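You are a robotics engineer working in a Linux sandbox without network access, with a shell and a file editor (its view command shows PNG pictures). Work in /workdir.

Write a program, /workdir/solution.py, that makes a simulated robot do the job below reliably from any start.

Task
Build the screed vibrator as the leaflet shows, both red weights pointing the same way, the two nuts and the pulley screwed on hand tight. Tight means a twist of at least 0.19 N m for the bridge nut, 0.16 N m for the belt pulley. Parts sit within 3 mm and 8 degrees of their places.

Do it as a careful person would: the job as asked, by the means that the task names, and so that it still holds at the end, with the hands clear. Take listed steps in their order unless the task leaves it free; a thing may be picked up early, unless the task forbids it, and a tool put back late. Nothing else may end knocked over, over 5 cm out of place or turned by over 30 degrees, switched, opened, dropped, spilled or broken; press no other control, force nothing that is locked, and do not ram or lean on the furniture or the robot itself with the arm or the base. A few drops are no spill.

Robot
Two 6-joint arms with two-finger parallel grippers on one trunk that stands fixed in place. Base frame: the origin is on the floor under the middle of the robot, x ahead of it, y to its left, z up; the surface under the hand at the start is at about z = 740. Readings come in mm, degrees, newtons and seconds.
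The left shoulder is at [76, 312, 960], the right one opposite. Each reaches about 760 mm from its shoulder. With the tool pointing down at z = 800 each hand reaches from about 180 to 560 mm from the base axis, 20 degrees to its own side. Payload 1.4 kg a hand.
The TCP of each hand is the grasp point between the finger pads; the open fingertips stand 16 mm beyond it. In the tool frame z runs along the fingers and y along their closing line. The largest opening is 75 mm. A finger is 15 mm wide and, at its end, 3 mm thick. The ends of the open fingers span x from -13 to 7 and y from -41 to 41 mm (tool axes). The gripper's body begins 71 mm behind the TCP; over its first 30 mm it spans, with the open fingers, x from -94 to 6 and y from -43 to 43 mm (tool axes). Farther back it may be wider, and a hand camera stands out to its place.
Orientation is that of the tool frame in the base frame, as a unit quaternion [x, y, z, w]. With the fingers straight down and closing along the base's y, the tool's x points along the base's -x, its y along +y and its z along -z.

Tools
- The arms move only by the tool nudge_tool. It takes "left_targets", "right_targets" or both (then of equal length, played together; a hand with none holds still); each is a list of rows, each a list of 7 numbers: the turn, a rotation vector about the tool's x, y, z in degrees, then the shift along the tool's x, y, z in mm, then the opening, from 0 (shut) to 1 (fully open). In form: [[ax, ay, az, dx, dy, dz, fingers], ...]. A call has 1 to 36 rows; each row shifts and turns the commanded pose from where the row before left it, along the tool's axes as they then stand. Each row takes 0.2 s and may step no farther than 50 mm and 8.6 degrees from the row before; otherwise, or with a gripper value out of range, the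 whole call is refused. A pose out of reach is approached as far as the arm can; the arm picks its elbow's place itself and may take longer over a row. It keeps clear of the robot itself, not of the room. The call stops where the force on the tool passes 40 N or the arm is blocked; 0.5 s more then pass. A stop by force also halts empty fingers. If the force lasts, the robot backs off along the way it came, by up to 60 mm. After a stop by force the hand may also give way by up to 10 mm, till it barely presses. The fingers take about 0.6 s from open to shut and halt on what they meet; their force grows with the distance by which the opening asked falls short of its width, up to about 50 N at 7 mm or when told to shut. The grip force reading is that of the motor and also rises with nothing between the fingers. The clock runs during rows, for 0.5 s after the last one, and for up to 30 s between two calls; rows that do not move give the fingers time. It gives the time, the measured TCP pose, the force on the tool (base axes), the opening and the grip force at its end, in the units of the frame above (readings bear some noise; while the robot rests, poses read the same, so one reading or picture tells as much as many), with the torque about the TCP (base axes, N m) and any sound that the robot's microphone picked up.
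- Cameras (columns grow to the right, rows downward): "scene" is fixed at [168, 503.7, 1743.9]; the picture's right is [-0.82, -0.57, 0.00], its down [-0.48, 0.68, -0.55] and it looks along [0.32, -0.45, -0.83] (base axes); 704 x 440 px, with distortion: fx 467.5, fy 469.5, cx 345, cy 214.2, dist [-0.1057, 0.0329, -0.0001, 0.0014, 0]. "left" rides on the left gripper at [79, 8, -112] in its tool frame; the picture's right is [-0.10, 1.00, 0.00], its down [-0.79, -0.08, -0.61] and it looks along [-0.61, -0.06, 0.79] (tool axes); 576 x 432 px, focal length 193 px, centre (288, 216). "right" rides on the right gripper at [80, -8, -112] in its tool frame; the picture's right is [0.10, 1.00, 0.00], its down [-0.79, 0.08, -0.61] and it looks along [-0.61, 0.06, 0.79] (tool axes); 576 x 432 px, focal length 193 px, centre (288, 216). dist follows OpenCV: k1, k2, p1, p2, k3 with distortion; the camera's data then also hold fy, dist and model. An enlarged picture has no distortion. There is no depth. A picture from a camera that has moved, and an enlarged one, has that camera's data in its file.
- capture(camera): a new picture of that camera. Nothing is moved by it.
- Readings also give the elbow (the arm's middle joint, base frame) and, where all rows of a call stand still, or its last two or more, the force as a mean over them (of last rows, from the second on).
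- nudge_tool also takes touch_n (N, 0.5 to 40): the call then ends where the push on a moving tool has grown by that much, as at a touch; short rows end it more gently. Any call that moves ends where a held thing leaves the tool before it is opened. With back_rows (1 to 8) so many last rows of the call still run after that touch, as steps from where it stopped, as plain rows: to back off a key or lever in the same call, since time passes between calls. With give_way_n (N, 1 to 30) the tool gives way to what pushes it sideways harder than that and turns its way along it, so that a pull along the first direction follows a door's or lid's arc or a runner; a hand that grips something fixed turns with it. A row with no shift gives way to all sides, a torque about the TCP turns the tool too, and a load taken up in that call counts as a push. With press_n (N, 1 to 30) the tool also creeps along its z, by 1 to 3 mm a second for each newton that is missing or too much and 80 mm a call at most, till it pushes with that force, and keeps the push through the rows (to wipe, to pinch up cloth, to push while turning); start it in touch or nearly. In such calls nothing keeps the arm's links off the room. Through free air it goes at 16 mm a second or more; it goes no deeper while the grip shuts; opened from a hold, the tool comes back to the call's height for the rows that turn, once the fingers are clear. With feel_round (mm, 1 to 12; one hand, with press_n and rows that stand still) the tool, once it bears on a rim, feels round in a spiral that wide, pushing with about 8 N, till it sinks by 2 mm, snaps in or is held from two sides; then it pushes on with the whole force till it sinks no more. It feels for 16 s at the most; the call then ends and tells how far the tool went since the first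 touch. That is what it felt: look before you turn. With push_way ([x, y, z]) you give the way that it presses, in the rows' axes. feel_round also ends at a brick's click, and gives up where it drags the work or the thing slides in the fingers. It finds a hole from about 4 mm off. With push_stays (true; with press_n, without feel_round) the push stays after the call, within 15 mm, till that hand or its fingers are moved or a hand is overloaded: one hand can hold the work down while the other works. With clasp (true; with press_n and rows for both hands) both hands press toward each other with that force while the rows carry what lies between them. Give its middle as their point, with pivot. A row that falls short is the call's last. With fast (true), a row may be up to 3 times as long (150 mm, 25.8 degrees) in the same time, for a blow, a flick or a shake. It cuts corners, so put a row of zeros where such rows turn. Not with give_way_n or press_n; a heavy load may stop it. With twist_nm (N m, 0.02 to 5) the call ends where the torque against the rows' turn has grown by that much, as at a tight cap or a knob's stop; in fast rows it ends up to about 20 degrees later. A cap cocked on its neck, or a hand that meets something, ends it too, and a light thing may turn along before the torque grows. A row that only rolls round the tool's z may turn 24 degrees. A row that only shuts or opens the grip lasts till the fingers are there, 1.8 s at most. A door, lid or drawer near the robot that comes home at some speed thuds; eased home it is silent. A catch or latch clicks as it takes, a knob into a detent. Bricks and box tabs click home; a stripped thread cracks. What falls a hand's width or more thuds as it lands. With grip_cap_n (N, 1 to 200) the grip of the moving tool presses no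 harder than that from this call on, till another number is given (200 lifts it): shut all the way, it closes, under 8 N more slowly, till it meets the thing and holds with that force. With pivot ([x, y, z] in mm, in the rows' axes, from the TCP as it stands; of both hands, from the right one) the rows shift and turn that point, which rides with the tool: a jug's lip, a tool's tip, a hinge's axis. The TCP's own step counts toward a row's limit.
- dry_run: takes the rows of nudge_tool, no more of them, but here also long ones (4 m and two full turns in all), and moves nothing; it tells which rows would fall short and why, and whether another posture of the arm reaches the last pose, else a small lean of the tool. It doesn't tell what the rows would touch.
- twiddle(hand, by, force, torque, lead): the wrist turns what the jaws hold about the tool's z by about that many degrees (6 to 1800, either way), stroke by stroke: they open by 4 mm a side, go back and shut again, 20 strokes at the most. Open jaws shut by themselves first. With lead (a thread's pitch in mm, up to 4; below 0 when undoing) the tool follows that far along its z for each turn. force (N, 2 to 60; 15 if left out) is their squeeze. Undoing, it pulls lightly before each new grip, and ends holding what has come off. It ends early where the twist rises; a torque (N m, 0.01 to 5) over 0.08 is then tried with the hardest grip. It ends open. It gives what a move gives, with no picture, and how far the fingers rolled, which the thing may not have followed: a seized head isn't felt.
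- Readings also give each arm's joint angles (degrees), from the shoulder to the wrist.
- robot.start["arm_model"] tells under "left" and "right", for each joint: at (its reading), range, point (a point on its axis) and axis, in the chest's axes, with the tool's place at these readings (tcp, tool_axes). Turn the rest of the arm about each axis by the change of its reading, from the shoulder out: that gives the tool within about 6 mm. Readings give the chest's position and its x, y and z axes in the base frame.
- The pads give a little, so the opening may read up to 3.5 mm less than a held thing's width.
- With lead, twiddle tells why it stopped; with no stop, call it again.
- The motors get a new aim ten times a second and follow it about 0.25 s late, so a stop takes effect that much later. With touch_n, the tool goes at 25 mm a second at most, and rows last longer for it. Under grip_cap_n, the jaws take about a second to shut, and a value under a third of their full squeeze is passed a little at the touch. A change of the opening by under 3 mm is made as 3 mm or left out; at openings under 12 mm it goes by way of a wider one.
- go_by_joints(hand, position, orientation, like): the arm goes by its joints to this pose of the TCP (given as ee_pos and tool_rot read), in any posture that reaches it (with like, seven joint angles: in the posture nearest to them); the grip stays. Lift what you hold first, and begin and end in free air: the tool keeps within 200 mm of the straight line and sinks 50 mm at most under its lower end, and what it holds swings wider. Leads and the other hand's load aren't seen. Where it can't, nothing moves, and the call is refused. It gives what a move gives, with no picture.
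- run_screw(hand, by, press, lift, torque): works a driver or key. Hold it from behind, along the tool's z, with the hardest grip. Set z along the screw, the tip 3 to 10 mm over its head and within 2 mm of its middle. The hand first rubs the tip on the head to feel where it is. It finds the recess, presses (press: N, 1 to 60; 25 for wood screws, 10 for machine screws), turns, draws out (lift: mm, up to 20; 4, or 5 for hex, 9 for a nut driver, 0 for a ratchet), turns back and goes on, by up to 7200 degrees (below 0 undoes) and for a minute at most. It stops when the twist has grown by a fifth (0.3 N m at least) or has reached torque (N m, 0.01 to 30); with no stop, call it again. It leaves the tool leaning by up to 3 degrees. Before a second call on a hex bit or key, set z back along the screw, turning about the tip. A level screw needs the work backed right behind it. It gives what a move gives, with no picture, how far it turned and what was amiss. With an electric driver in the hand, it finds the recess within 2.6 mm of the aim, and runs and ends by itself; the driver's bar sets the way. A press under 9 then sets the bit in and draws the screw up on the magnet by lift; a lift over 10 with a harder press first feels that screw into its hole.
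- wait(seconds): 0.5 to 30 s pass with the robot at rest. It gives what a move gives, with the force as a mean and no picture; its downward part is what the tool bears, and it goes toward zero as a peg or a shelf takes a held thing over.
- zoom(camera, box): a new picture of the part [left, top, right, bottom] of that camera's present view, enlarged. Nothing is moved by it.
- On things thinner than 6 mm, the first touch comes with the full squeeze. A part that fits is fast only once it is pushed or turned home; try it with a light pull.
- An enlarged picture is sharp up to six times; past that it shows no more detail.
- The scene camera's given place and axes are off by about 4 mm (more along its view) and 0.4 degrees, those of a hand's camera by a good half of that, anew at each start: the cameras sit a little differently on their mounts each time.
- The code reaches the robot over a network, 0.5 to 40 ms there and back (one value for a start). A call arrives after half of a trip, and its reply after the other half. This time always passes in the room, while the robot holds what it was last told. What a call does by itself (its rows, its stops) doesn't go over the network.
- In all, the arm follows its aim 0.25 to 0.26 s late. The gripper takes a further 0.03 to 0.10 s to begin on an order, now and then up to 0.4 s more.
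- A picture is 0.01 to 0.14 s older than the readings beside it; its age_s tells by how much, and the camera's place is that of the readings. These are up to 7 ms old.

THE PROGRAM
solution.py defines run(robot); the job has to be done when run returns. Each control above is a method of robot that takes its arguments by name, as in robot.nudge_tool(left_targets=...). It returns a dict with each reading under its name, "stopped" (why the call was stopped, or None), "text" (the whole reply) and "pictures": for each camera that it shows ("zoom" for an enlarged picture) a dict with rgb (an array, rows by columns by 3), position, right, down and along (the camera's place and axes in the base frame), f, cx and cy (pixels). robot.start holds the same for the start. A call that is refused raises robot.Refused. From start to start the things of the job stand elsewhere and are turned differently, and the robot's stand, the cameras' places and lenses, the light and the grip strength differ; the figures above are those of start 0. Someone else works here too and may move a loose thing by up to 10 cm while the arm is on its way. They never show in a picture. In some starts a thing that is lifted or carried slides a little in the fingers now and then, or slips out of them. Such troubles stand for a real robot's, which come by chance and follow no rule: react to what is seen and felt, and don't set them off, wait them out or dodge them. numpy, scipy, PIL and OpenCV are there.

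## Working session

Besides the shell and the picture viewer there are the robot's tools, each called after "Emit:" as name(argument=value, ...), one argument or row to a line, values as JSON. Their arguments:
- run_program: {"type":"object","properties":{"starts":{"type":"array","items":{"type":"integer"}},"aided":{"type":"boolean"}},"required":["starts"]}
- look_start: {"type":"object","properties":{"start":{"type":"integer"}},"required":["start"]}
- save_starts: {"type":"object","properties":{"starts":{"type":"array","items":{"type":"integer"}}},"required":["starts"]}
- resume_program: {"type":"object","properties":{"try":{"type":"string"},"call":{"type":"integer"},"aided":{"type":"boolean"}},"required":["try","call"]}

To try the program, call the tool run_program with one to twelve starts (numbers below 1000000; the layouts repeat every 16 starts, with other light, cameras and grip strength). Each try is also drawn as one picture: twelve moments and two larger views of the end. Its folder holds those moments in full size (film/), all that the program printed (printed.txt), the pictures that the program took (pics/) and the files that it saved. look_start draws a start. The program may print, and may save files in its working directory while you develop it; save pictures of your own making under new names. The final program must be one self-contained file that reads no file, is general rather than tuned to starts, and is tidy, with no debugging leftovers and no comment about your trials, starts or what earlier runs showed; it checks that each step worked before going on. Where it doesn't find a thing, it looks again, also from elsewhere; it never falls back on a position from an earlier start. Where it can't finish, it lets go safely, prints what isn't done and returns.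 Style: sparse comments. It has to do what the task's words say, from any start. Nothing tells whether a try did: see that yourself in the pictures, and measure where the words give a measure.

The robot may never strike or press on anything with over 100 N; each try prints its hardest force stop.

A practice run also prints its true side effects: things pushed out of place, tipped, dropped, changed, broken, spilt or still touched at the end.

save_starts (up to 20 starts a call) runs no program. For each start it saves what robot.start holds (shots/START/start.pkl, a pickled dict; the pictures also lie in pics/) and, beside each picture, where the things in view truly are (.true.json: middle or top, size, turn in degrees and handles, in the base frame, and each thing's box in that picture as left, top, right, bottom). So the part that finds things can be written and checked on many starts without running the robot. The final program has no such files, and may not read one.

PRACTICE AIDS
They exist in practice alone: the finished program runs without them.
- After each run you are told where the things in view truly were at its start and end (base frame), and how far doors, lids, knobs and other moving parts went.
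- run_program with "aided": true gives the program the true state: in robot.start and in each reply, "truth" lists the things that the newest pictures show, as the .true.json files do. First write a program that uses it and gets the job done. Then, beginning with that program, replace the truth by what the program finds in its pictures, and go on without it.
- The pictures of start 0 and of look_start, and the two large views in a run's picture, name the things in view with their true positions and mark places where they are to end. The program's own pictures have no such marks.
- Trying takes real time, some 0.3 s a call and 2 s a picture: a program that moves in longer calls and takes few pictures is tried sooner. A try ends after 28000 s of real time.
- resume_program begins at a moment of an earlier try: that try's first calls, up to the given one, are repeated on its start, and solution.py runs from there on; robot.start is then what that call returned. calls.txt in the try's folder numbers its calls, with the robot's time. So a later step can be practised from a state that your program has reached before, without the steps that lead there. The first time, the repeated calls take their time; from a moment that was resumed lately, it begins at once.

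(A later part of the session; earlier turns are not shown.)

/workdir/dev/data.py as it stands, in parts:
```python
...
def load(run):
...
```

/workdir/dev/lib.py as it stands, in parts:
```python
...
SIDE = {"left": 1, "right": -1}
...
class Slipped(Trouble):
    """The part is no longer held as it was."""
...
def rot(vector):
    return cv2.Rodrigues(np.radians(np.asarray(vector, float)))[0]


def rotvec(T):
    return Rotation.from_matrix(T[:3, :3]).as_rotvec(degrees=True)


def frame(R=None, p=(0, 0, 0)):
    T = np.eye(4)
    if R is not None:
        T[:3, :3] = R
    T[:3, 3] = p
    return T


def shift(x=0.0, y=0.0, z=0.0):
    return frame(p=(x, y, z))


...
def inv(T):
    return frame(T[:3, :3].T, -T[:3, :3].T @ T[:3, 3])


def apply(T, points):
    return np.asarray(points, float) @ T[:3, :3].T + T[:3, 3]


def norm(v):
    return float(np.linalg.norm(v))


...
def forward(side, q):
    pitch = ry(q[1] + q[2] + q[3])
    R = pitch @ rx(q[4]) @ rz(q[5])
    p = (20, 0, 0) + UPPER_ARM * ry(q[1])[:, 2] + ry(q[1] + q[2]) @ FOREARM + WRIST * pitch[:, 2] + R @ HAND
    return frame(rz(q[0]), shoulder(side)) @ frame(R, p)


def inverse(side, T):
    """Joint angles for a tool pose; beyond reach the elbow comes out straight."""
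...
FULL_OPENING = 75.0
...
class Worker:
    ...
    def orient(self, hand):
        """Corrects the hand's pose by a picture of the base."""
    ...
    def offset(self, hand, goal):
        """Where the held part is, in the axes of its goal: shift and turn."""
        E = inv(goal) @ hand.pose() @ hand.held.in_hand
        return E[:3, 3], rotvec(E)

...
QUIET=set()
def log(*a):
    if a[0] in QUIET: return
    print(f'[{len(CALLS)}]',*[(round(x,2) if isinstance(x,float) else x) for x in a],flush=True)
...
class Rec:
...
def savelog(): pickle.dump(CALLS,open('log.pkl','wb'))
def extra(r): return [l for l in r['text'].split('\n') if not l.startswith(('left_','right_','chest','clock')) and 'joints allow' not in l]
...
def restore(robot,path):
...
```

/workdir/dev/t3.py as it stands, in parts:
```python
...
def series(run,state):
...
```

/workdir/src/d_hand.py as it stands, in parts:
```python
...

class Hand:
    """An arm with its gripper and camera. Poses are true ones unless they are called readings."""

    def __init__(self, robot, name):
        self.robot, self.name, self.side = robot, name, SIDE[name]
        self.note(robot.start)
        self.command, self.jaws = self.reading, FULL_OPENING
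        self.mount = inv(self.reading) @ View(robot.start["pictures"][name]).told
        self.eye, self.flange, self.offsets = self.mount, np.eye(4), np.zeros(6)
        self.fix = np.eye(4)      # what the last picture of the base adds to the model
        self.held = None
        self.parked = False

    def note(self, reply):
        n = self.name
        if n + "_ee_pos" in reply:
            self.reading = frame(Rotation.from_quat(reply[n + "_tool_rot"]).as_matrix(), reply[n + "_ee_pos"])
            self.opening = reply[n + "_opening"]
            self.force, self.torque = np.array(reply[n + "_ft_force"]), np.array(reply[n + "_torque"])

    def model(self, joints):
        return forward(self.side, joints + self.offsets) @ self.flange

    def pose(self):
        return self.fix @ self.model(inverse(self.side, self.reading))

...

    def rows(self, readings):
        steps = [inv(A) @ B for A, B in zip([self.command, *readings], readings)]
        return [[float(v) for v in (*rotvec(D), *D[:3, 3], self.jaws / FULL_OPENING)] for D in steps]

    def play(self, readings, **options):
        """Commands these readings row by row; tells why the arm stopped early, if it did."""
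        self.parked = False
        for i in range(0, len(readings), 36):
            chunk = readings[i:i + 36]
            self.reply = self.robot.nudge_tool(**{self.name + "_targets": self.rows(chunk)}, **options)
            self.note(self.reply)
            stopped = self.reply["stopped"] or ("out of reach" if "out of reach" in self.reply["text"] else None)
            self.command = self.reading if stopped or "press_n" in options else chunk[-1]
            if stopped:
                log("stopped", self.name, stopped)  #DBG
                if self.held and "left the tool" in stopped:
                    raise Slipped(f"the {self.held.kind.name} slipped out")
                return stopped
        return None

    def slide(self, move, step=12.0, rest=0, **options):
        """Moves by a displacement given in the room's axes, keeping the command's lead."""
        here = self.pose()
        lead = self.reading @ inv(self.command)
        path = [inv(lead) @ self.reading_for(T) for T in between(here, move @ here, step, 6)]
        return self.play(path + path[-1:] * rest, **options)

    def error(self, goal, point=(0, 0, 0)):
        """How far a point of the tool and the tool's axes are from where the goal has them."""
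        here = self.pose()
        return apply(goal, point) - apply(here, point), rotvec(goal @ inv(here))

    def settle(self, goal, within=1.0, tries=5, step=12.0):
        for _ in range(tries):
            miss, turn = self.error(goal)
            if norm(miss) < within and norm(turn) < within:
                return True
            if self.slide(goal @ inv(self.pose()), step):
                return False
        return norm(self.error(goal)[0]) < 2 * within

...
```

```bash
cd /workdir; cat build.py dev/dbg.py dev/m2.py dev/m5.py dev/t3.py; ls runs; ls runs/015_start0 runs/013_start0
```

```text
#!/usr/bin/env python3
"""build.py [main]  : dev build with dev/<main>.py appended;  build.py final : strip #DBG"""
import sys,glob,re,os
os.chdir('/workdir')
src=''.join(open(f).read() for f in sorted(glob.glob('src/*.py')))
mode=sys.argv[1] if len(sys.argv)>1 else 'lib'
open('dev/lib.py','w').write(src+open('dev/dbg.py').read())
if mode=='final':
    src=''.join(l for l in src.splitlines(True) if '#DBG' not in l).rstrip()+'\n'
    open('solution.py','w').write(src)
elif mode!='lib':
    open('solution.py','w').write(src+open('dev/dbg.py').read()+open(f'dev/{mode}.py').read())

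# ======== development only ========
import pickle, os, time, glob, json
np.set_printoptions(precision=2,suppress=True,linewidth=170)
def draw(view,shape,T,im=None,scale=1.5,others=(),col=None):
    if im is None: im=cv2.resize(view.rgb,None,fx=scale,fy=scale,interpolation=cv2.INTER_CUBIC)
    P,D,_=view.edges(shape,T,others)
    if len(P):
        X=apply(T,P); uv=view.pixels(X); n=(view.pixels(X+.2*D@T[:3,:3].T)-uv)[:,::-1]*(1,-1); n/=np.linalg.norm(n,axis=1)[:,None]+1e-9
        d,w=view.match(uv,n,1.)
        for p,q in zip((uv+.5)*scale-.5,w): cv2.circle(im,tuple(np.round(p*16).astype(int)),14,col or ((0,255,0) if q>.3 else (255,0,255)),-1,cv2.LINE_AA,4)
    return im
T0=time.time(); CALLS=[]; KEPT=[0]
QUIET=set()
def log(*a):
    if a[0] in QUIET: return
    print(f'[{len(CALLS)}]',*[(round(x,2) if isinstance(x,float) else x) for x in a],flush=True)
def keep(name,view,shape,T,others=()):
    KEPT[0]+=1
    os.makedirs('k',exist_ok=True)
    cv2.imwrite(f'k/{len(CALLS):04d}_{name}.jpg',draw(view,shape,T,others=others)[...,::-1],[1,88])
class Rec:
    def __init__(s,robot):
        s.r=robot; s.start=robot.start; s.Refused=robot.Refused; s.truth=robot.start.get('truth')
    def __getattr__(s,n):
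        f=getattr(s.r,n)
        def g(**k):
            t=time.time(); r=f(**k)
            d={a:b for a,b in r.items() if a!='pictures'}; d['pictures']={a:{c:x for c,x in b.items() if c!='rgb'} for a,b in r.get('pictures',{}).items()}
            d['real']=time.time()-t; CALLS.append((n,k,d))
            if r.get('truth'): s.truth=r['truth']
            return r
        return g
def savelog(): pickle.dump(CALLS,open('log.pkl','wb'))
def extra(r): return [l for l in r['text'].split('\n') if not l.startswith(('left_','right_','chest','clock')) and 'joints allow' not in l]
KINDS={'sealed bearing':BEARING,'vibrator shaft':SHAFT,'eccentric weight':WEIGHT,'brass spacer':SPACER,'bearing bridge':BRIDGE,'bridge nut':NUT,'belt pulley':PULLEY,'shaft block':BLOCK}
def from_truth(t):
    k=KINDS[t['name']]
    return Part(k,frame(rz(t['yaw']+(30 if k is NUT else 0)),(*t['centre'][:2],740))@shift(*np.negative(k.middle)))
def seed(b,truth):
    b.parts=[from_truth(t) for t in truth if t['name'] in KINDS]
    if not any(p.kind is BLOCK for p in b.parts): b.parts.append(Part(BLOCK,b.base.pose@shift(80,200)))
def dump(b,name):
    st=dict(base=b.base.pose,level=b.level,clutter=b.clutter,parts=[(p.kind.name,p.pose,p.state,p.in_hand) for p in b.parts],
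      sightings=[(h.name,*r) for h,*r in b.sightings],
      hands=[{**{k:v for k,v in h.__dict__.items() if k not in('robot','held','reply')},'held':b.parts.index(h.held) if h.held else None} for h in b.hands])
    pickle.dump(st,open(f'{name}.pkl','wb')); print('STATE',name,'call',len(CALLS),flush=True)
def restore(robot,path):
    st=pickle.load(open(path,'rb')); b=Bench.__new__(Bench); b.robot=robot; K={k.name:k for k in KINDS.values()}
    b.base=Part(BASE,st['base'],'fixture'); b.level=st['level']; b.clutter=st['clutter']
    b.parts=[Part(K[n],p,s,i) for n,p,s,i in st['parts']]; b.hands=[]
    for d in st['hands']:
        h=Hand.__new__(Hand); h.__dict__.update(d); h.robot=robot; h.held=None if d['held'] is None else b.parts[d['held']]; b.hands.append(h)
    H={h.name:h for h in b.hands}; b.sightings=[(H[n],*r) for n,*r in st['sightings']]
    return b
def fetch(b,w,part,goals,rises,hover):
    for _ in range(3):
        plan=Planner(b,part).transfer(part.pose,goals,rises,part.kind.tip); h=plan.hand
        log('plan',plan.hand.name,plan.score,plan.gap,180-lean_of(plan.grip),bearing_of(-(plan.goal@plan.grip)[:,0]))
        try:
            assert w.take(part,plan)
            b.travel(h,h.joints_for(shift(z=hover)@plan.goal@inv(part.in_hand)))
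            w.inspect(h); return plan
        except Slipped as e:
            log('SLIP',e); T=upright(h.pose()@part.in_hand); T[2,3]=b.level; part.pose=T; part.state='loose'; h.held=None
def run(robot):
    robot=Rec(robot); QUIET.update(['cal','base','yellow','fingers','orient'])
    try:
        b=restore(robot,'/workdir/runs/009_start0/s0.pkl')
        w=Worker(b); part=b.parts[0]
        goal=b.base.pose@shift(z=SEAT_FLOOR)
        plan=fetch(b,w,part,[goal@spin(a) for a in turns_of(BEARING)],(6,25,50),40); h=plan.hand
        w.aim(h,shift(z=30)@plan.goal,2); w.aim(h,shift(z=11)@plan.goal,.6)
        pickle.dump(plan.goal,open('goal.pkl','wb')); dump(b,'s1')
    finally: savelog()
def run(robot):
    robot=Rec(robot); QUIET.update(['cal','base','yellow','fingers','orient','aim','held'])
    try:
        b=restore(robot,'/workdir/runs/013_start0/s1.pkl'); w=Worker(b); h=b.hands[0]; goal=pickle.load(open('/workdir/runs/013_start0/goal.pkl','rb'))
        goal=frame(rz(-28),goal[:3,3]); C=shift(z=12)@h.command
        for step in (1,2,4,8,16):
            E=[];R=[]
            for i in range(6):
                h.play(between(h.command,shift(z=32)@C,16,6))
                h.play(between(h.command,C,step+1e-6,6))
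                w.orient(h); E.append(w.offset(h,goal)[0]); R.append(np.r_[apply(inv(goal),h.reading[:3,3]),(inverse(1,h.command)-inverse(1,h.reading))[:5]])
            print(step,'vision',np.mean(E,0),np.std(E,0),'read',np.std(R,0)[:3],'lead',np.mean(R,0)[3:],np.std(R,0)[3:])
        h.play(between(h.command,shift(z=25)@C,16,6))
        for j in (1,2,3):
            q=inverse(1,h.command); out=[]
            for d in [.15]*14+[-.15]*24+[.15]*12:
                q[j]+=d; h.play([forward(1,q)]); out.append((q-inverse(1,h.reading))[j])
            print('J',j+1,' '.join(f'{x:.1f}' for x in out))
    finally: savelog()
import sys;sys.path.insert(0,'/workdir/dev')
from lib import *
def series(run,state):
    st=pickle.load(open(state,'rb')); L=pickle.load(open(glob.glob(f'/workdir/runs/{run}*/log.pkl')[0],'rb'))
    cmd={h['name']:h['command'] for h in st['hands']}; out=[]
    for i,(n,k,r) in enumerate(L):
        if n!='nudge_tool': continue
        for h in SIDE:
            if h+'_targets' in k:
                for row in k[h+'_targets']: cmd[h]=cmd[h]@frame(rot(row[:3]),row[3:6])
                M=frame(Rotation.from_quat(r[h+'_tool_rot']).as_matrix(),r[h+'_ee_pos'])
                if r['stopped']: cmd[h]=M
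                out.append((i,h,inverse(SIDE[h],cmd[h]),inverse(SIDE[h],M),len(k[h+'_targets']),r))
    return out
if __name__=='__main__':
    S=series('013','/workdir/runs/009_start0/s0.pkl')
    for a,b in zip(S[8:],S[9:]): print(b[0],b[4],'dcmd',(b[2]-a[2])[:4],'dq',(b[3]-a[3])[:4],'lead',(b[2]-b[3]))
001_start0
003_start0
004_start0
005_start0
006_start0
007_start0
007_start10
007_start5
008_start0
008_start10
008_start13
008_start15
008_start5
008_start6
009_start0
010_start0
011_start0
012_start0
013_start0
014_start0
015_start0
runs/013_start0:
calls.txt
film
film.png
goal.pkl
k
log.pkl
pics
printed.txt
s1.pkl
solution.py

runs/015_start0:
calls.txt
film
film.png
k
log.pkl
pics
printed.txt
solution.py
```

View /workdir/start0/pics/000_scene.png

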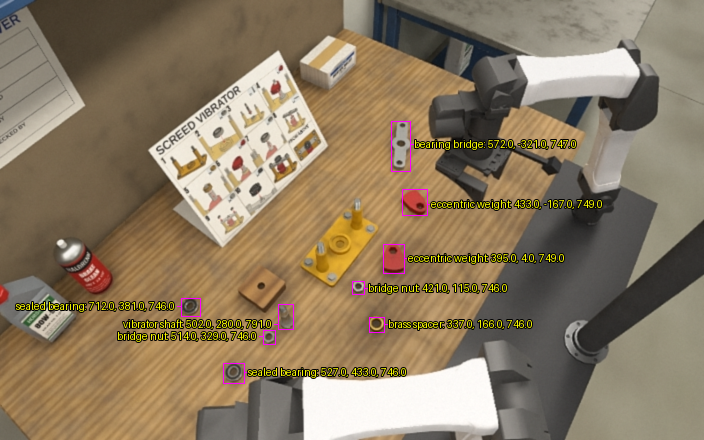

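```bash
cd /workdir; cat runs/015_start0/printed.txt; ls v | head -50; ls runs/013_start0/k; cat mont.py
```

```text
1 vision [-2.18 -4.67 28.97] [1.49 2.71 1.24] read [1.49 2.72 1.34] lead [ 0.65  1.2  -1.22 -0.27  0.21] [0.28 0.44 0.57 0.2  0.04]
2 vision [-0.75 -9.92 28.99] [1.61 0.07 0.79] read [1.67 0.41 0.75] lead [ 1.04  0.8  -0.46 -0.6   0.19] [0.05 0.43 0.68 0.23 0.04]
4 vision [ 1.64 -9.54 28.37] [0.53 0.17 0.72] read [0.55 0.28 0.76] lead [ 0.99  0.22  0.46 -0.9   0.23] [0.04 0.09 0.27 0.18 0.07]
8 vision [ 1.57 -9.12 28.99] [0.48 0.19 0.98] read [0.43 0.28 0.86] lead [ 0.91  0.27  0.51 -1.01  0.26] [0.03 0.13 0.24 0.19 0.03]
16 vision [ 1.59 -8.53 30.55] [0.78 0.18 0.37] read [0.78 0.7  0.25] lead [ 0.88  0.55  0.22 -0.84  0.3 ] [0.08 0.21 0.39 0.2  0.01]
J 2 -0.4 -0.2 -0.1 0.0 0.2 0.3 0.1 0.1 0.3 0.1 0.3 0.2 0.3 0.5 0.1 -0.0 -0.1 -0.3 -0.6 -0.4 -0.4 -0.6 -0.6 -0.7 -1.0 -0.6 -0.7 -0.7 -0.9 -0.9 -0.4 -0.6 -0.8 -0.7 -0.9 -0.4 -0.5 -0.7 -0.4 -0.3 -0.1 -0.0 0.2 0.0 0.2 0.5 0.4 0.0 0.2 0.3
J 3 -0.5 -0.6 0.5 0.3 0.1 0.1 0.2 -0.1 0.2 0.2 -0.3 -0.1 0.2 0.4 0.3 0.5 0.6 0.9 0.7 0.6 0.2 0.0 0.4 -0.2 -0.2 -0.0 0.7 0.7 0.8 0.1 -0.2 0.2 0.6 0.6 0.1 -0.0 -0.1 1.0 1.4 0.3 -0.1 -0.5 0.0 0.1 0.2 -0.2 0.1 0.5 -0.1 0.0
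J 4 -0.6 -0.5 -1.2 -1.0 -0.8 -0.7 -0.6 -0.7 -0.2 -0.7 -0.6 -0.4 -1.2 -1.0 -1.1 -1.3 -0.7 -0.7 -1.3 -1.4 -0.7 -1.1 -1.3 -0.8 -1.1 -1.3 -1.6 -0.9 -1.0 -1.0 -1.5 -1.5 -0.8 -1.0 -1.1 -1.2 -0.5 -0.6 -0.5 -0.3 -0.5 -1.1 -0.9 -0.6 -0.4 -0.9 -0.4 -0.5 -0.4 -1.2
a.png
b.png
cal4.pkl
0002_sight.jpg
0006_sight.jpg
0011_held.jpg
0013_held.jpg
0014_orient.jpg
0018_orient.jpg
0019_orient.jpg
0023_orient.jpg
0027_orient.jpg
0031_orient.jpg
0035_orient.jpg
0039_orient.jpg
0043_orient.jpg
0047_orient.jpg
import sys
from PIL import Image
def mont(files,out,cols=2,scale=1.0):
    ims=[Image.open(f).convert('RGB') if isinstance(f,str) else Image.fromarray(f) for f in files]
    w=max(i.width for i in ims);h=max(i.height for i in ims)
    w=int(w*scale);h=int(h*scale)
    rows=(len(ims)+cols-1)//cols
    M=Image.new('RGB',(w*cols,h*rows))
    for k,i in enumerate(ims):
        if scale!=1: i=i.resize((int(i.width*scale),int(i.height*scale)),Image.LANCZOS)
        M.paste(i,((k%cols)*w,(k//cols)*h))
    M.save(out)
if __name__=='__main__':
    mont(sys.argv[4:],sys.argv[1],int(sys.argv[2]),float(sys.argv[3]))
```

```bash
cd /workdir; cat > /tmp/a.py <<'E'
import sys;sys.path.insert(0,'/workdir/dev')
from t3 import *
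S=series('015','/workdir/runs/013_start0/s1.pkl')
for s in S[:30]: print(s[0],s[4],'lead',(s[2]-s[3]), s[5]['stopped'], [l[:150] for l in extra(s[5])][:3], s[5]['left_ft_force'])
L=pickle.load(open('/workdir/runs/015_start0/log.pkl','rb'))
print(L[1][1]['left_targets'][:3])
print(L[1][2]['text'])
E
python3 /tmp/a.py; sed -n 88,100p runs/015_start0/calls.txt | cut -c1-400
```

```text
0 3 lead [ 0.1  -0.42 -0.74  0.16  0.15 -0.07] None [] [-2.2, 0.9, -2.9]
1 32 lead [ 0.26  0.61 -0.46 -0.25  0.13 -0.07] None [] [0.4, 0.2, 0.4]
3 3 lead [ 0.17 -0.42 -0.7   0.11  0.17  0.01] None [] [-8.6, 5.9, -2.3]
4 32 lead [ 0.4   0.88 -0.87 -0.4   0.24  0.2 ] None [] [-2.0, 1.7, -0.1]
6 3 lead [ 0.45  0.01 -1.3   0.27  0.25  0.15] None [] [-9.9, 5.6, -2.2]
7 32 lead [ 0.54  0.95 -0.8  -0.51  0.18  0.35] None [] [-0.3, 0.3, 0.7]
9 3 lead [ 0.6   0.18 -1.22 -0.04  0.18  0.43] None [] [4.0, -1.8, -3.5]
10 32 lead [ 0.75  1.31 -1.27 -0.39  0.26  0.54] None [] [-1.3, 1.4, 1.2]
12 3 lead [ 0.73  0.53 -2.21  0.59  0.23  0.55] None [] [-5.6, 3.0, -1.7]
13 32 lead [ 0.9   1.55 -1.97  0.1   0.21  0.7 ] None [] [-10.4, 5.9, 0.5]
15 3 lead [ 0.89  0.65 -2.21  0.5   0.16  0.61] None [] [-0.5, 0.1, -2.2]
16 32 lead [ 1.07  1.91 -1.93 -0.16  0.23  0.98] None [] [2.8, -1.7, 0.1]
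18 3 lead [ 1.11  1.01 -2.56  0.39  0.22  0.94] None [] [-0.6, 0.6, -2.2]
19 16 lead [ 1.11  1.52 -1.58 -0.23  0.18  0.91] None [] [-0.4, 0.3, 0.5]
21 3 lead [ 0.88  0.16 -1.21 -0.11  0.18  0.95] None [] [8.9, -6.0, -3.1]
22 16 lead [ 1.03  1.06 -0.96 -0.43  0.28  0.93] None [] [2.3, -2.3, 1.1]
24 3 lead [ 1.19  0.36 -1.42 -0.    0.26  0.89] None [] [-10.3, 6.1, -1.9]
25 16 lead [ 1.1   0.89 -0.36 -0.69  0.21  0.88] None [] [0.7, -0.4, -0.1]
27 3 lead [ 1.19 -0.12 -0.99  0.15  0.31  0.88] None [] [0.0, 1.6, -2.1]
28 16 lead [ 1.    0.77 -0.53 -0.53  0.16  0.92] None [] [0.4, -0.1, 0.2]
30 3 lead [ 1.   -0.15 -0.83 -0.07  0.24  0.93] None [] [-0.1, 0.1, -1.4]
31 16 lead [ 1.04  0.34  0.28 -0.91  0.15  0.85] None [] [0.3, 0.2, -0.2]
33 3 lead [ 0.9  -0.45 -0.11 -0.5   0.2   0.85] None [] [-2.7, 0.7, -4.5]
34 16 lead [ 0.99  0.23  0.39 -0.8   0.17  0.79] None [] [-1.5, -0.1, -0.6]
36 3 lead [ 0.97 -0.69  0.03 -0.4   0.21  0.8 ] None [] [0.1, -0.5, -2.4]
37 8 lead [ 1.02  0.18  0.26 -0.76  0.27  0.92] None [] [-7.6, 3.7, 0.6]
39 3 lead [ 1.09 -0.87  0.3  -0.64  0.32  0.9 ] None [] [-7.0, 3.2, -2.7]
40 8 lead [ 0.95  0.28  0.47 -0.93  0.16  0.75] None [] [0.8, -0.7, 0.8]
42 3 lead [ 1.03 -0.91  0.14 -0.44  0.29  0.84] None [] [-0.5, 0.9, -2.9]
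43 8 lead [ 0.94  0.12  0.88 -1.18  0.16  0.75] None [] [0.5, -0.1, 0.9]
[[0.0, 0.0, 0.0, 0.3730573671748516, 0.04732656129681345, 0.9266004518627824, 0.0], [0.0, 0.0, 0.0, 0.3730573671748516, 0.04732656129681345, 0.9266004518628961, 0.0], [0.0, 0.0, 0.0, 0.3730573671748516, 0.04732656129678503, 0.9266004518627824, 0.0]]
clock: 114.2
left_ee_pos: [515.6, 49.0, 807.9]
left_tool_rot: [0.143, 0.971, -0.05, 0.184]
left_ft_force: [0.4, 0.2, 0.4]
left_torque: [0.0, 0.02, 0.04]
left_opening: 38.7
left_gripper_force: 49.5
left_joint angles: [28.5, 52.5, 0.0, 68.3, 37.4, 91.9, 11.5]
left_elbow: [261.9, 191.0, 1121.0]
right_ee_pos: [128.5, -550.7, 1060.3]
right_tool_rot: [0.603, 0.787, -0.078, 0.105]
right_ft_force: [0.6, -0.5, -0.3]
right_torque: [-0.03, -0.01, 0.0]
right_opening: 75.0
right_gripper_force: 0.0
right_joint angles: [-74.8, -4.2, 0.0, 89.3, 79.8, 89.8, 0.0]
right_elbow: [59.9, -300.9, 1222.9]
left joints allow a turn about the tool's z of: [130.0, -110.0]
chest position: [0.0, 0.0, 960.0]
chest axes: [[1.0, 0.0, 0.0], [0.0, 1.0, 0.0], [0.0, 0.0, 1.0]]
88 104.6 s nudge_tool
89 105.3 s nudge_tool
90 106.2 s nudge_tool
91 107.3 s nudge_tool
92 114.2 s nudge_tool
93 114.2 s zoom
94 115.4 s nudge_tool
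95 122.3 s nudge_tool
96 122.3 s zoom
97 123.5 s nudge_tool
98 130.4 s nudge_tool
99 130.4 s zoom
100 131.6 s nudge_tool
```

```bash
cd /workdir; cat > dev/t3.py <<'E'
import sys;sys.path.insert(0,'/workdir/dev')
from lib import *
def series(run,state,dr=1,dp=1):
    st=pickle.load(open(state,'rb')); L=pickle.load(open(glob.glob(f'/workdir/runs/{run}*/log.pkl')[0],'rb'))
    cmd={h['name']:h['command'] for h in st['hands']}; out=[]
    for i,(n,k,r) in enumerate(L):
        if n!='nudge_tool': continue
        for h in SIDE:
            if h+'_targets' in k:
                for row in k[h+'_targets']: cmd[h]=cmd[h]@frame(rot(np.round(row[:3],dr)),np.round(row[3:6],dp))
                M=frame(Rotation.from_quat(r[h+'_tool_rot']).as_matrix(),r[h+'_ee_pos'])
                if r['stopped']: cmd[h]=M
                out.append((i,h,inverse(SIDE[h],cmd[h]),inverse(SIDE[h],M),len(k[h+'_targets']),r))
    return out
E
cat > /tmp/a.py <<'E'
import sys;sys.path.insert(0,'/workdir/dev')
from t3 import *
for dr,dp in ((1,1),(2,1),(6,1),(6,6)):
    S=series('015','/workdir/runs/013_start0/s1.pkl',dr,dp)
    print(dr,dp)
    if dr==1:
        for s in S[:14]: print(s[0],s[4],'lead',(s[2]-s[3]))
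    n=len(S)-150
    for j in (1,2,3):
        print('J',j+1,' '.join(f'{(s[2]-s[3])[j]:.1f}' for s in S[n+(j-1)*50:n+j*50]))
E
python3 /tmp/a.py
```

```text
1 1
0 3 lead [ 0.1  -0.41 -0.78  0.19  0.15 -0.07]
1 32 lead [ 0.06  0.37 -0.17 -0.31  0.06 -0.25]
3 3 lead [-0.02 -0.65 -0.44  0.09  0.1  -0.17]
4 32 lead [ 0.02  0.41 -0.27 -0.51  0.09 -0.16]
6 3 lead [ 0.07 -0.46 -0.74  0.2   0.11 -0.2 ]
7 32 lead [-0.03  0.24  0.1  -0.68 -0.04 -0.19]
9 3 lead [ 0.03 -0.53 -0.37 -0.17 -0.03 -0.1 ]
10 32 lead [-0.02  0.36 -0.08 -0.62 -0.03 -0.17]
12 3 lead [-0.03 -0.42 -1.07  0.42 -0.06 -0.15]
13 32 lead [-0.05  0.37 -0.49 -0.18 -0.15 -0.19]
15 3 lead [-0.07 -0.52 -0.79  0.29 -0.2  -0.28]
16 32 lead [-0.08  0.5  -0.16 -0.48 -0.21 -0.09]
18 3 lead [-0.04 -0.4  -0.86  0.13 -0.21 -0.13]
19 16 lead [-0.01  0.37 -0.23 -0.4  -0.24 -0.12]
J 2 -0.5 -0.4 -0.4 -0.3 -0.2 -0.1 -0.4 -0.4 -0.3 -0.6 -0.4 -0.5 -0.5 -0.4 -0.7 -0.7 -0.8 -0.9 -1.2 -0.9 -0.9 -1.0 -1.0 -1.1 -1.3 -0.8 -0.9 -0.8 -0.9 -0.8 -0.3 -0.5 -0.6 -0.5 -0.6 0.0 -0.0 -0.2 0.1 0.1 0.2 0.2 0.4 0.2 0.2 0.5 0.4 -0.1 0.1 0.1
J 3 -0.7 -0.7 0.5 0.5 0.4 0.5 0.7 0.5 0.9 1.1 0.7 0.9 1.4 1.7 1.4 1.6 1.5 1.7 1.4 1.2 0.7 0.4 0.7 -0.0 -0.2 -0.1 0.5 0.3 0.3 -0.5 -0.9 -0.6 -0.4 -0.5 -1.1 -1.4 -1.6 -0.7 -0.2 -1.1 -1.3 -1.6 -1.0 -0.7 -0.5 -0.8 -0.4 0.1 -0.3 -0.1
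J 4 -0.4 -0.4 -1.3 -1.2 -1.1 -1.1 -1.1 -1.3 -0.9 -1.5 -1.5 -1.4 -2.4 -2.2 -2.3 -2.3 -1.7 -1.5 -2.0 -2.0 -1.2 -1.5 -1.5 -1.0 -1.2 -1.2 -1.4 -0.6 -0.6 -0.6 -1.0 -0.9 -0.0 -0.1 -0.1 -0.2 0.7 0.7 0.7 0.8 0.5 -0.2 -0.1 0.0 0.1 -0.5 -0.1 -0.2 -0.2 -1.2
2 1
J 2 -0.5 -0.3 -0.2 -0.1 0.1 0.3 0.0 0.0 0.2 0.0 0.2 0.2 0.3 0.4 0.1 -0.1 -0.2 -0.3 -0.6 -0.4 -0.5 -0.6 -0.7 -0.8 -1.1 -0.7 -0.8 -0.8 -1.0 -1.0 -0.5 -0.7 -0.9 -0.8 -1.0 -0.5 -0.6 -0.8 -0.5 -0.4 -0.3 -0.1 0.1 -0.1 0.1 0.4 0.3 -0.0 0.1 0.2
J 3 -1.1 -1.2 -0.1 -0.3 -0.4 -0.5 -0.4 -0.7 -0.4 -0.3 -0.8 -0.7 -0.4 -0.1 -0.3 -0.1 0.0 0.4 0.2 -0.0 -0.3 -0.5 -0.2 -0.7 -0.8 -0.6 0.1 0.0 0.2 -0.5 -0.8 -0.4 -0.1 -0.0 -0.5 -0.7 -0.7 0.3 0.7 -0.3 -0.7 -1.1 -0.6 -0.5 -0.4 -0.9 -0.5 -0.2 -0.7 -0.6
J 4 0.1 0.3 -0.4 -0.3 -0.0 0.1 0.2 0.1 0.6 0.1 0.2 0.4 -0.4 -0.1 -0.3 -0.4 0.1 0.1 -0.5 -0.6 0.1 -0.3 -0.5 -0.1 -0.4 -0.5 -0.8 -0.2 -0.3 -0.3 -0.9 -0.9 -0.2 -0.3 -0.5 -0.6 0.1 -0.0 0.1 0.3 0.1 -0.4 -0.2 0.0 0.2 -0.2 0.3 0.2 0.3 -0.5
6 1
J 2 -0.5 -0.3 -0.2 -0.1 0.1 0.2 0.0 0.0 0.2 -0.0 0.2 0.1 0.2 0.4 0.0 -0.1 -0.2 -0.4 -0.7 -0.5 -0.5 -0.7 -0.7 -0.8 -1.1 -0.7 -0.8 -0.8 -1.0 -1.0 -0.5 -0.7 -0.9 -0.8 -1.0 -0.5 -0.5 -0.8 -0.4 -0.4 -0.2 -0.1 0.1 -0.1 0.1 0.4 0.3 -0.0 0.1 0.2
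J 3 -1.1 -1.2 -0.1 -0.2 -0.4 -0.4 -0.3 -0.6 -0.3 -0.2 -0.7 -0.6 -0.3 0.0 -0.2 0.0 0.1 0.4 0.2 0.1 -0.3 -0.5 -0.1 -0.7 -0.8 -0.6 0.2 0.1 0.2 -0.5 -0.8 -0.4 -0.1 -0.0 -0.6 -0.7 -0.8 0.3 0.7 -0.4 -0.7 -1.2 -0.6 -0.5 -0.4 -0.9 -0.5 -0.1 -0.7 -0.5
J 4 0.1 0.2 -0.5 -0.3 -0.1 0.0 0.1 -0.0 0.5 0.0 0.2 0.3 -0.5 -0.3 -0.4 -0.5 -0.0 0.0 -0.5 -0.6 0.0 -0.4 -0.5 -0.1 -0.4 -0.6 -0.9 -0.2 -0.3 -0.3 -0.9 -0.9 -0.2 -0.3 -0.5 -0.6 0.2 -0.0 0.1 0.4 0.1 -0.4 -0.2 0.0 0.2 -0.2 0.3 0.2 0.3 -0.5
6 6
J 2 -0.4 -0.2 -0.1 0.0 0.2 0.3 0.1 0.1 0.3 0.1 0.3 0.2 0.3 0.5 0.1 -0.0 -0.1 -0.3 -0.6 -0.4 -0.4 -0.6 -0.6 -0.7 -1.0 -0.6 -0.7 -0.7 -0.9 -0.9 -0.4 -0.6 -0.8 -0.7 -0.9 -0.4 -0.5 -0.7 -0.4 -0.3 -0.1 -0.0 0.2 0.0 0.2 0.5 0.4 0.0 0.2 0.3
J 3 -0.5 -0.6 0.5 0.3 0.1 0.1 0.2 -0.1 0.2 0.2 -0.3 -0.1 0.2 0.4 0.3 0.5 0.6 0.9 0.7 0.6 0.2 0.0 0.4 -0.2 -0.2 -0.0 0.7 0.7 0.8 0.1 -0.2 0.2 0.6 0.6 0.1 -0.0 -0.1 1.0 1.4 0.3 -0.1 -0.5 0.0 0.1 0.2 -0.2 0.1 0.5 -0.1 0.0
J 4 -0.6 -0.5 -1.2 -1.0 -0.8 -0.7 -0.6 -0.7 -0.2 -0.7 -0.6 -0.4 -1.2 -1.0 -1.1 -1.3 -0.7 -0.7 -1.3 -1.4 -0.7 -1.1 -1.3 -0.8 -1.1 -1.3 -1.6 -0.9 -1.0 -1.0 -1.5 -1.5 -0.8 -1.0 -1.1 -1.2 -0.5 -0.6 -0.5 -0.3 -0.5 -1.1 -0.9 -0.6 -0.4 -0.9 -0.4 -0.5 -0.4 -1.2
```

```bash
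cd /workdir; cat dev/stiff.py; python3 - <<'E'
import re
p='/workdir/src/d_hand.py'; s=open(p).read()
old=s[s.index("    def rows(self, readings):"):s.index("    def slide(self")]
new='''    def rows(self, readings):
        """Rows at the controller's resolution; the command follows them."""
        rows = []
        for target in readings:
            D = inv(self.command) @ target
            turn, step = rotvec(D).round(2), D[:3, 3].round(1)
            self.command = self.command @ frame(rot(turn), step)
            rows.append([float(v) for v in (*turn, *step, self.jaws / FULL_OPENING)])
        return rows

    def play(self, readings, **options):
        """Commands these readings row by row; tells why the arm stopped early, if it did."""
        self.parked = False
        for i in range(0, len(readings), 36):
            self.reply = self.robot.nudge_tool(**{self.name + "_targets": self.rows(readings[i:i + 36])}, **options)
            self.note(self.reply)
            stopped = self.reply["stopped"] or ("out of reach" if "out of reach" in self.reply["text"] else None)
            if stopped:
                self.command = self.reading
                log("stopped", self.name, stopped)  #DBG
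                if self.held and "left the tool" in stopped:
                    raise Slipped(f"the {self.held.kind.name} slipped out")
                return stopped
        return None

    def drive(self, postures, **options):
        return self.play([forward(self.side, q) for q in postures], **options)

    def jacobian(self, point):
        """How a point of the tool moves per degree of each joint."""
        q = inverse(self.side, self.reading)
        return np.array([apply(self.fix @ self.model(q + e), point) - apply(self.fix @ self.model(q - e), point)
                         for e in np.eye(6) / 2]).T

    def line_up(self, point, target, within, tries=8):
        """Trims swing and wrist until the shoulder alone would carry a point of the tool to the target.

        The joints stick and slip, so the others stay put and these two always arrive from the same side.
        Gives the shoulder's remaining turn, or None.
        """
        J = self.jacobian(point)[:, TRIMMED + [1]]
        for attempt in range(tries + 1):
            need = np.linalg.solve(J, target - apply(self.pose(), point))
            off = abs(need[:2]) * np.linalg.norm(J[:2, :2], axis=0) > within
            log("trim", need, need[:2] * np.linalg.norm(J[:2, :2], axis=0))  #DBG
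            if not off.any() or attempt == tries:
                return None if off.any() else need[2]
            q, back = inverse(self.side, self.command), np.zeros(6)
            fresh = off & ~self.trimmed
            q[TRIMMED] = np.where(fresh, inverse(self.side, self.reading)[TRIMMED] + TRIM_LEAD, q[TRIMMED])
            q[TRIMMED] += off * need[:2] * np.where(fresh | (attempt < 2), 1.0, 0.7)
            back[TRIMMED] = off * (TRIM_BACK + np.maximum(0, -need[:2]) * 0)
            trimmed = self.trimmed | off
            if self.drive([q - back, q - back, q - back / 2, q]):
                return None
            self.trimmed = trimmed

'''
s=s.replace(old,new)
s=s.replace("        self.parked = False\n        for i in","        self.parked, self.trimmed = False, np.zeros(2, bool)\n        for i in")
s=s.replace("        self.held = None\n        self.parked = False\n","        self.held = None\n        self.parked, self.trimmed = False, np.zeros(2, bool)\n")
s=s.replace("class Hand:","TRIMMED, TRIM_LEAD, TRIM_BACK = [0, 3], np.array([0.1, 0.1]), np.array([0.9, 2.0])\n\n\nclass Hand:")
open(p,'w').write(s)
E
cat > dev/m5.py <<'E'
def run(robot):
    robot=Rec(robot); QUIET.update(['cal','base','yellow','fingers','orient','aim','held','trim'])
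    try:
        b=restore(robot,'/workdir/runs/013_start0/s1.pkl'); w=Worker(b); h=b.hands[0]; goal=pickle.load(open('/workdir/runs/013_start0/goal.pkl','rb'))
        rng=np.random.default_rng(0); tip=h.held.in_hand[:3,3]
        for i in range(8):
            G=shift(*rng.normal(0,3,2),22)@goal
            h.slide(shift(z=20)); h.settle(shift(z=6)@G@inv(h.held.in_hand),2,2)
            n=len(CALLS); w.orient(h); d=h.line_up(tip,G[:3,3],0.35); n1=len(CALLS)
            w.orient(h); d=h.line_up(tip,G[:3,3],0.35); n2=len(CALLS)
            w.orient(h); e0=w.offset(h,G)
            if d is None: print('no',e0); continue
            q=inverse(1,h.command); q0=np.array(h.reply['left_joint angles']); q[1]+=d
            h.drive([q]); w.orient(h)
            print(n1-n-1,n2-n1-1,round(d,2),e0[0],e0[1],'->',w.offset(h,G)[0],np.array(h.reply['left_joint angles'])-q0)
        h.slide(shift(z=20))
        for j in (1,2,3):
            q=inverse(1,h.command); out=[]
            for d in [.1]*22+[-.1]*30:
                q[j]+=d; h.play([forward(1,q)]); out.append(h.reply['left_joint angles'][[0,1,3,4][j]])
            print('J',j+1,' '.join(f'{x*10:.0f}' for x in np.diff(out)))
    finally: savelog()
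E
python3 build.py m5
```

```text
import sys;sys.path.insert(0,'/workdir/dev')
from data import *
np.set_printoptions(precision=2,suppress=True,linewidth=170)
L=pickle.load(open('runs/006_start0/log.pkl','rb')); h='left'; cmd=tcp(L[0][2],h); E=[];Tq=[]
def jac(h,a):
    T=links(h,a); ax=np.array([T[0][:3,2],T[1][:3,1],T[2][:3,1],T[3][:3,1],T[4][:3,0],T[5][:3,2]])
    return np.vstack([np.cross(ax,[(T[6][:3,3]-t[:3,3])/1000 for t in T[:6]]).T,ax.T])
for n,k,r in L[1:]:
    for row in k[h+'_targets']: cmd=cmd@frame(rot(row[:3]),row[3:6])
    a=ik(h,tcp(r,h)); E.append(ik(h,cmd)-a); Tq.append(jac(h,a).T@np.r_[r[h+'_ft_force'],r[h+'_torque']])
E=np.radians(E);Tq=np.array(Tq)
for j in range(6):
    p=np.polyfit(E[:,j],Tq[:,j],1); print(j+1,p,np.corrcoef(E[:,j],Tq[:,j])[0,1],np.degrees(E[:,j].mean()),np.degrees(E[:,j].std()),np.percentile(Tq[:,j],[3,97]))
J=jac(h,a); C=J@np.diag(1/np.array([80,80,80,10,10,10.]))@J.T; print(C[:3,:3]*1000)
def ray(s,u,v):
    c=pickle.load(open(f'shots/{s}/start.pkl','rb'))['pictures']['scene']
    x=cv2.undistortPoints(np.array([[[u,v]]],float),np.array([[c['f'],0,c['cx']],[0,c['fy'],c['cy']],[0,0,1]]),np.array(c['dist'],float))[0,0]
    return np.array(c['position']),np.array(c['along'])+x[0]*np.array(c['right'])+x[1]*np.array(c['down'])
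for z in (860,880,900):
    o=[]
    for s,u,v in ((2,365,314),(2,489,372),(7,437,337),(7,551,362),(9,92,304),(9,224,297),(0,570,172),(0,657,204)):
        p,d=ray(s,u,v); o.append((p+d*(z-p[2])/d[2])[:2].round())
    print(z,*o)
```

Emit:
resume_program(
  try="013_start0",
  call=90,
)

```text
start 0: the program ran to its end; ended at 355 s after 297 calls; force stops 0; side effects: wj bearing1 is still touched; picture: runs/016_start0/film.png
truly, at the start (base frame, mm): sealed bearing middle [527.0, 433.0, 746.0], turned -153.0 degrees; vibrator shaft middle [502.0, 280.0, 791.0], turned -90.0 degrees; eccentric weight middle [395.0, 4.0, 749.0], turned -145.0 degrees; brass spacer middle [337.0, 166.0, 746.0], turned -17.0 degrees; eccentric weight middle [433.0, -167.0, 749.0], turned 69.0 degrees; sealed bearing middle [712.0, 381.0, 746.0], turned 69.0 degrees; bearing bridge middle [572.0, -321.0, 747.0], turned 118.0 degrees; bridge nut middle [421.0, 115.0, 746.0], turned 77.0 degrees; bridge nut middle [514.0, 329.0, 746.0], turned 152.0 degrees; belt pulley middle [401.0, -424.0, 750.0], turned -50.0 degrees
truly, at the end (base frame, mm): sealed bearing middle [526.0, 46.0, 820.0], turned 169.0 degrees; vibrator shaft middle [502.0, 280.0, 791.0], turned -90.0 degrees; eccentric weight middle [395.0, 4.0, 749.0], turned -145.0 degrees; brass spacer middle [337.0, 166.0, 746.0], turned -17.0 degrees; eccentric weight middle [433.0, -167.0, 749.0], turned 69.0 degrees; sealed bearing middle [712.0, 381.0, 746.0], turned 69.0 degrees; bearing bridge middle [572.0, -321.0, 747.0], turned 118.0 degrees; bridge nut middle [421.0, 115.0, 746.0], turned 77.0 degrees; bridge nut middle [514.0, 329.0, 746.0], turned 152.0 degrees; belt pulley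 middle [401.0, -424.0, 750.0], turned -50.0 degrees; shaft block middle [600.0, 250.0, 755.0], turned -90.0 degrees; leaflet middle [847.0, 6.0, 873.0], turned -92.0 degrees
8 1 1.12 [-3.86  1.65 10.12] [ 0.44  0.94 -0.06] -> [-1.17 -2.21  5.16] [-0.2  0.8  0.  -0.4  0.6  0.1 -0.1]
no (array([ 0.11, -1.8 ,  4.91]), array([-0.12,  0.1 ,  0.1 ]))
5 1 0.7 [-1.67  0.17  5.67] [0.4  0.46 0.16] -> [-1.46 -2.2   4.54] [ 0.1  0.1  0.   0.2 -0.1  0.1 -0.1]
3 6 0.03 [ 0.3  -0.41 -0.22] [-0.01 -0.26  0.38] -> [ 0.41 -0.3  -0.14] [0.  0.  0.  0.  0.1 0.  0. ]
no (array([-1.84,  0.77,  7.51]), array([0.09, 0.6 , 0.05]))
4 4 -0.11 [ 0.15  0.38 -1.17] [ 0.2  -0.13 -0.24] -> [ 0.95 -1.07 -2.24] [0.1 0.1 0.  0.1 0.  0.1 0. ]
no (array([-3.6 ,  0.53,  7.44]), array([0.12, 0.7 , 0.29]))
8 1 0.25 [-0.76  0.06  2.41] [ 0.11 -0.05 -0.34] -> [-1.07  0.06  2.46] [-0.1 -0.1  0.   0.1 -0.1 -0.1  0. ]
J 2 0 0 0 0 1 2 1 0 0 2 1 0 0 2 1 -1 4 0 2 0 1 0 0 1 -1 0 0 0 -3 1 -1 0 1 0 -4 1 -1 0 0 -4 1 -3 0 -3 1 0 -1 -3 0 -1 0
J 3 0 4 4 7 -5 0 3 2 -4 0 4 0 2 0 6 0 0 -2 1 0 6 0 -1 -6 0 -4 -6 0 0 -1 0 8 -1 -1 -6 -4 -1 -5 0 0 -1 8 -2 -2 -2 -7 0 -1 0 2 0
J 4 -2 0 8 0 -1 1 0 -1 2 0 0 0 13 0 0 -1 -1 0 1 0 0 0 1 0 0 1 -6 0 0 1 0 -6 0 2 0 0 -8 1 0 1 0 2 -3 0 1 -13 0 0 3 0 0
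```

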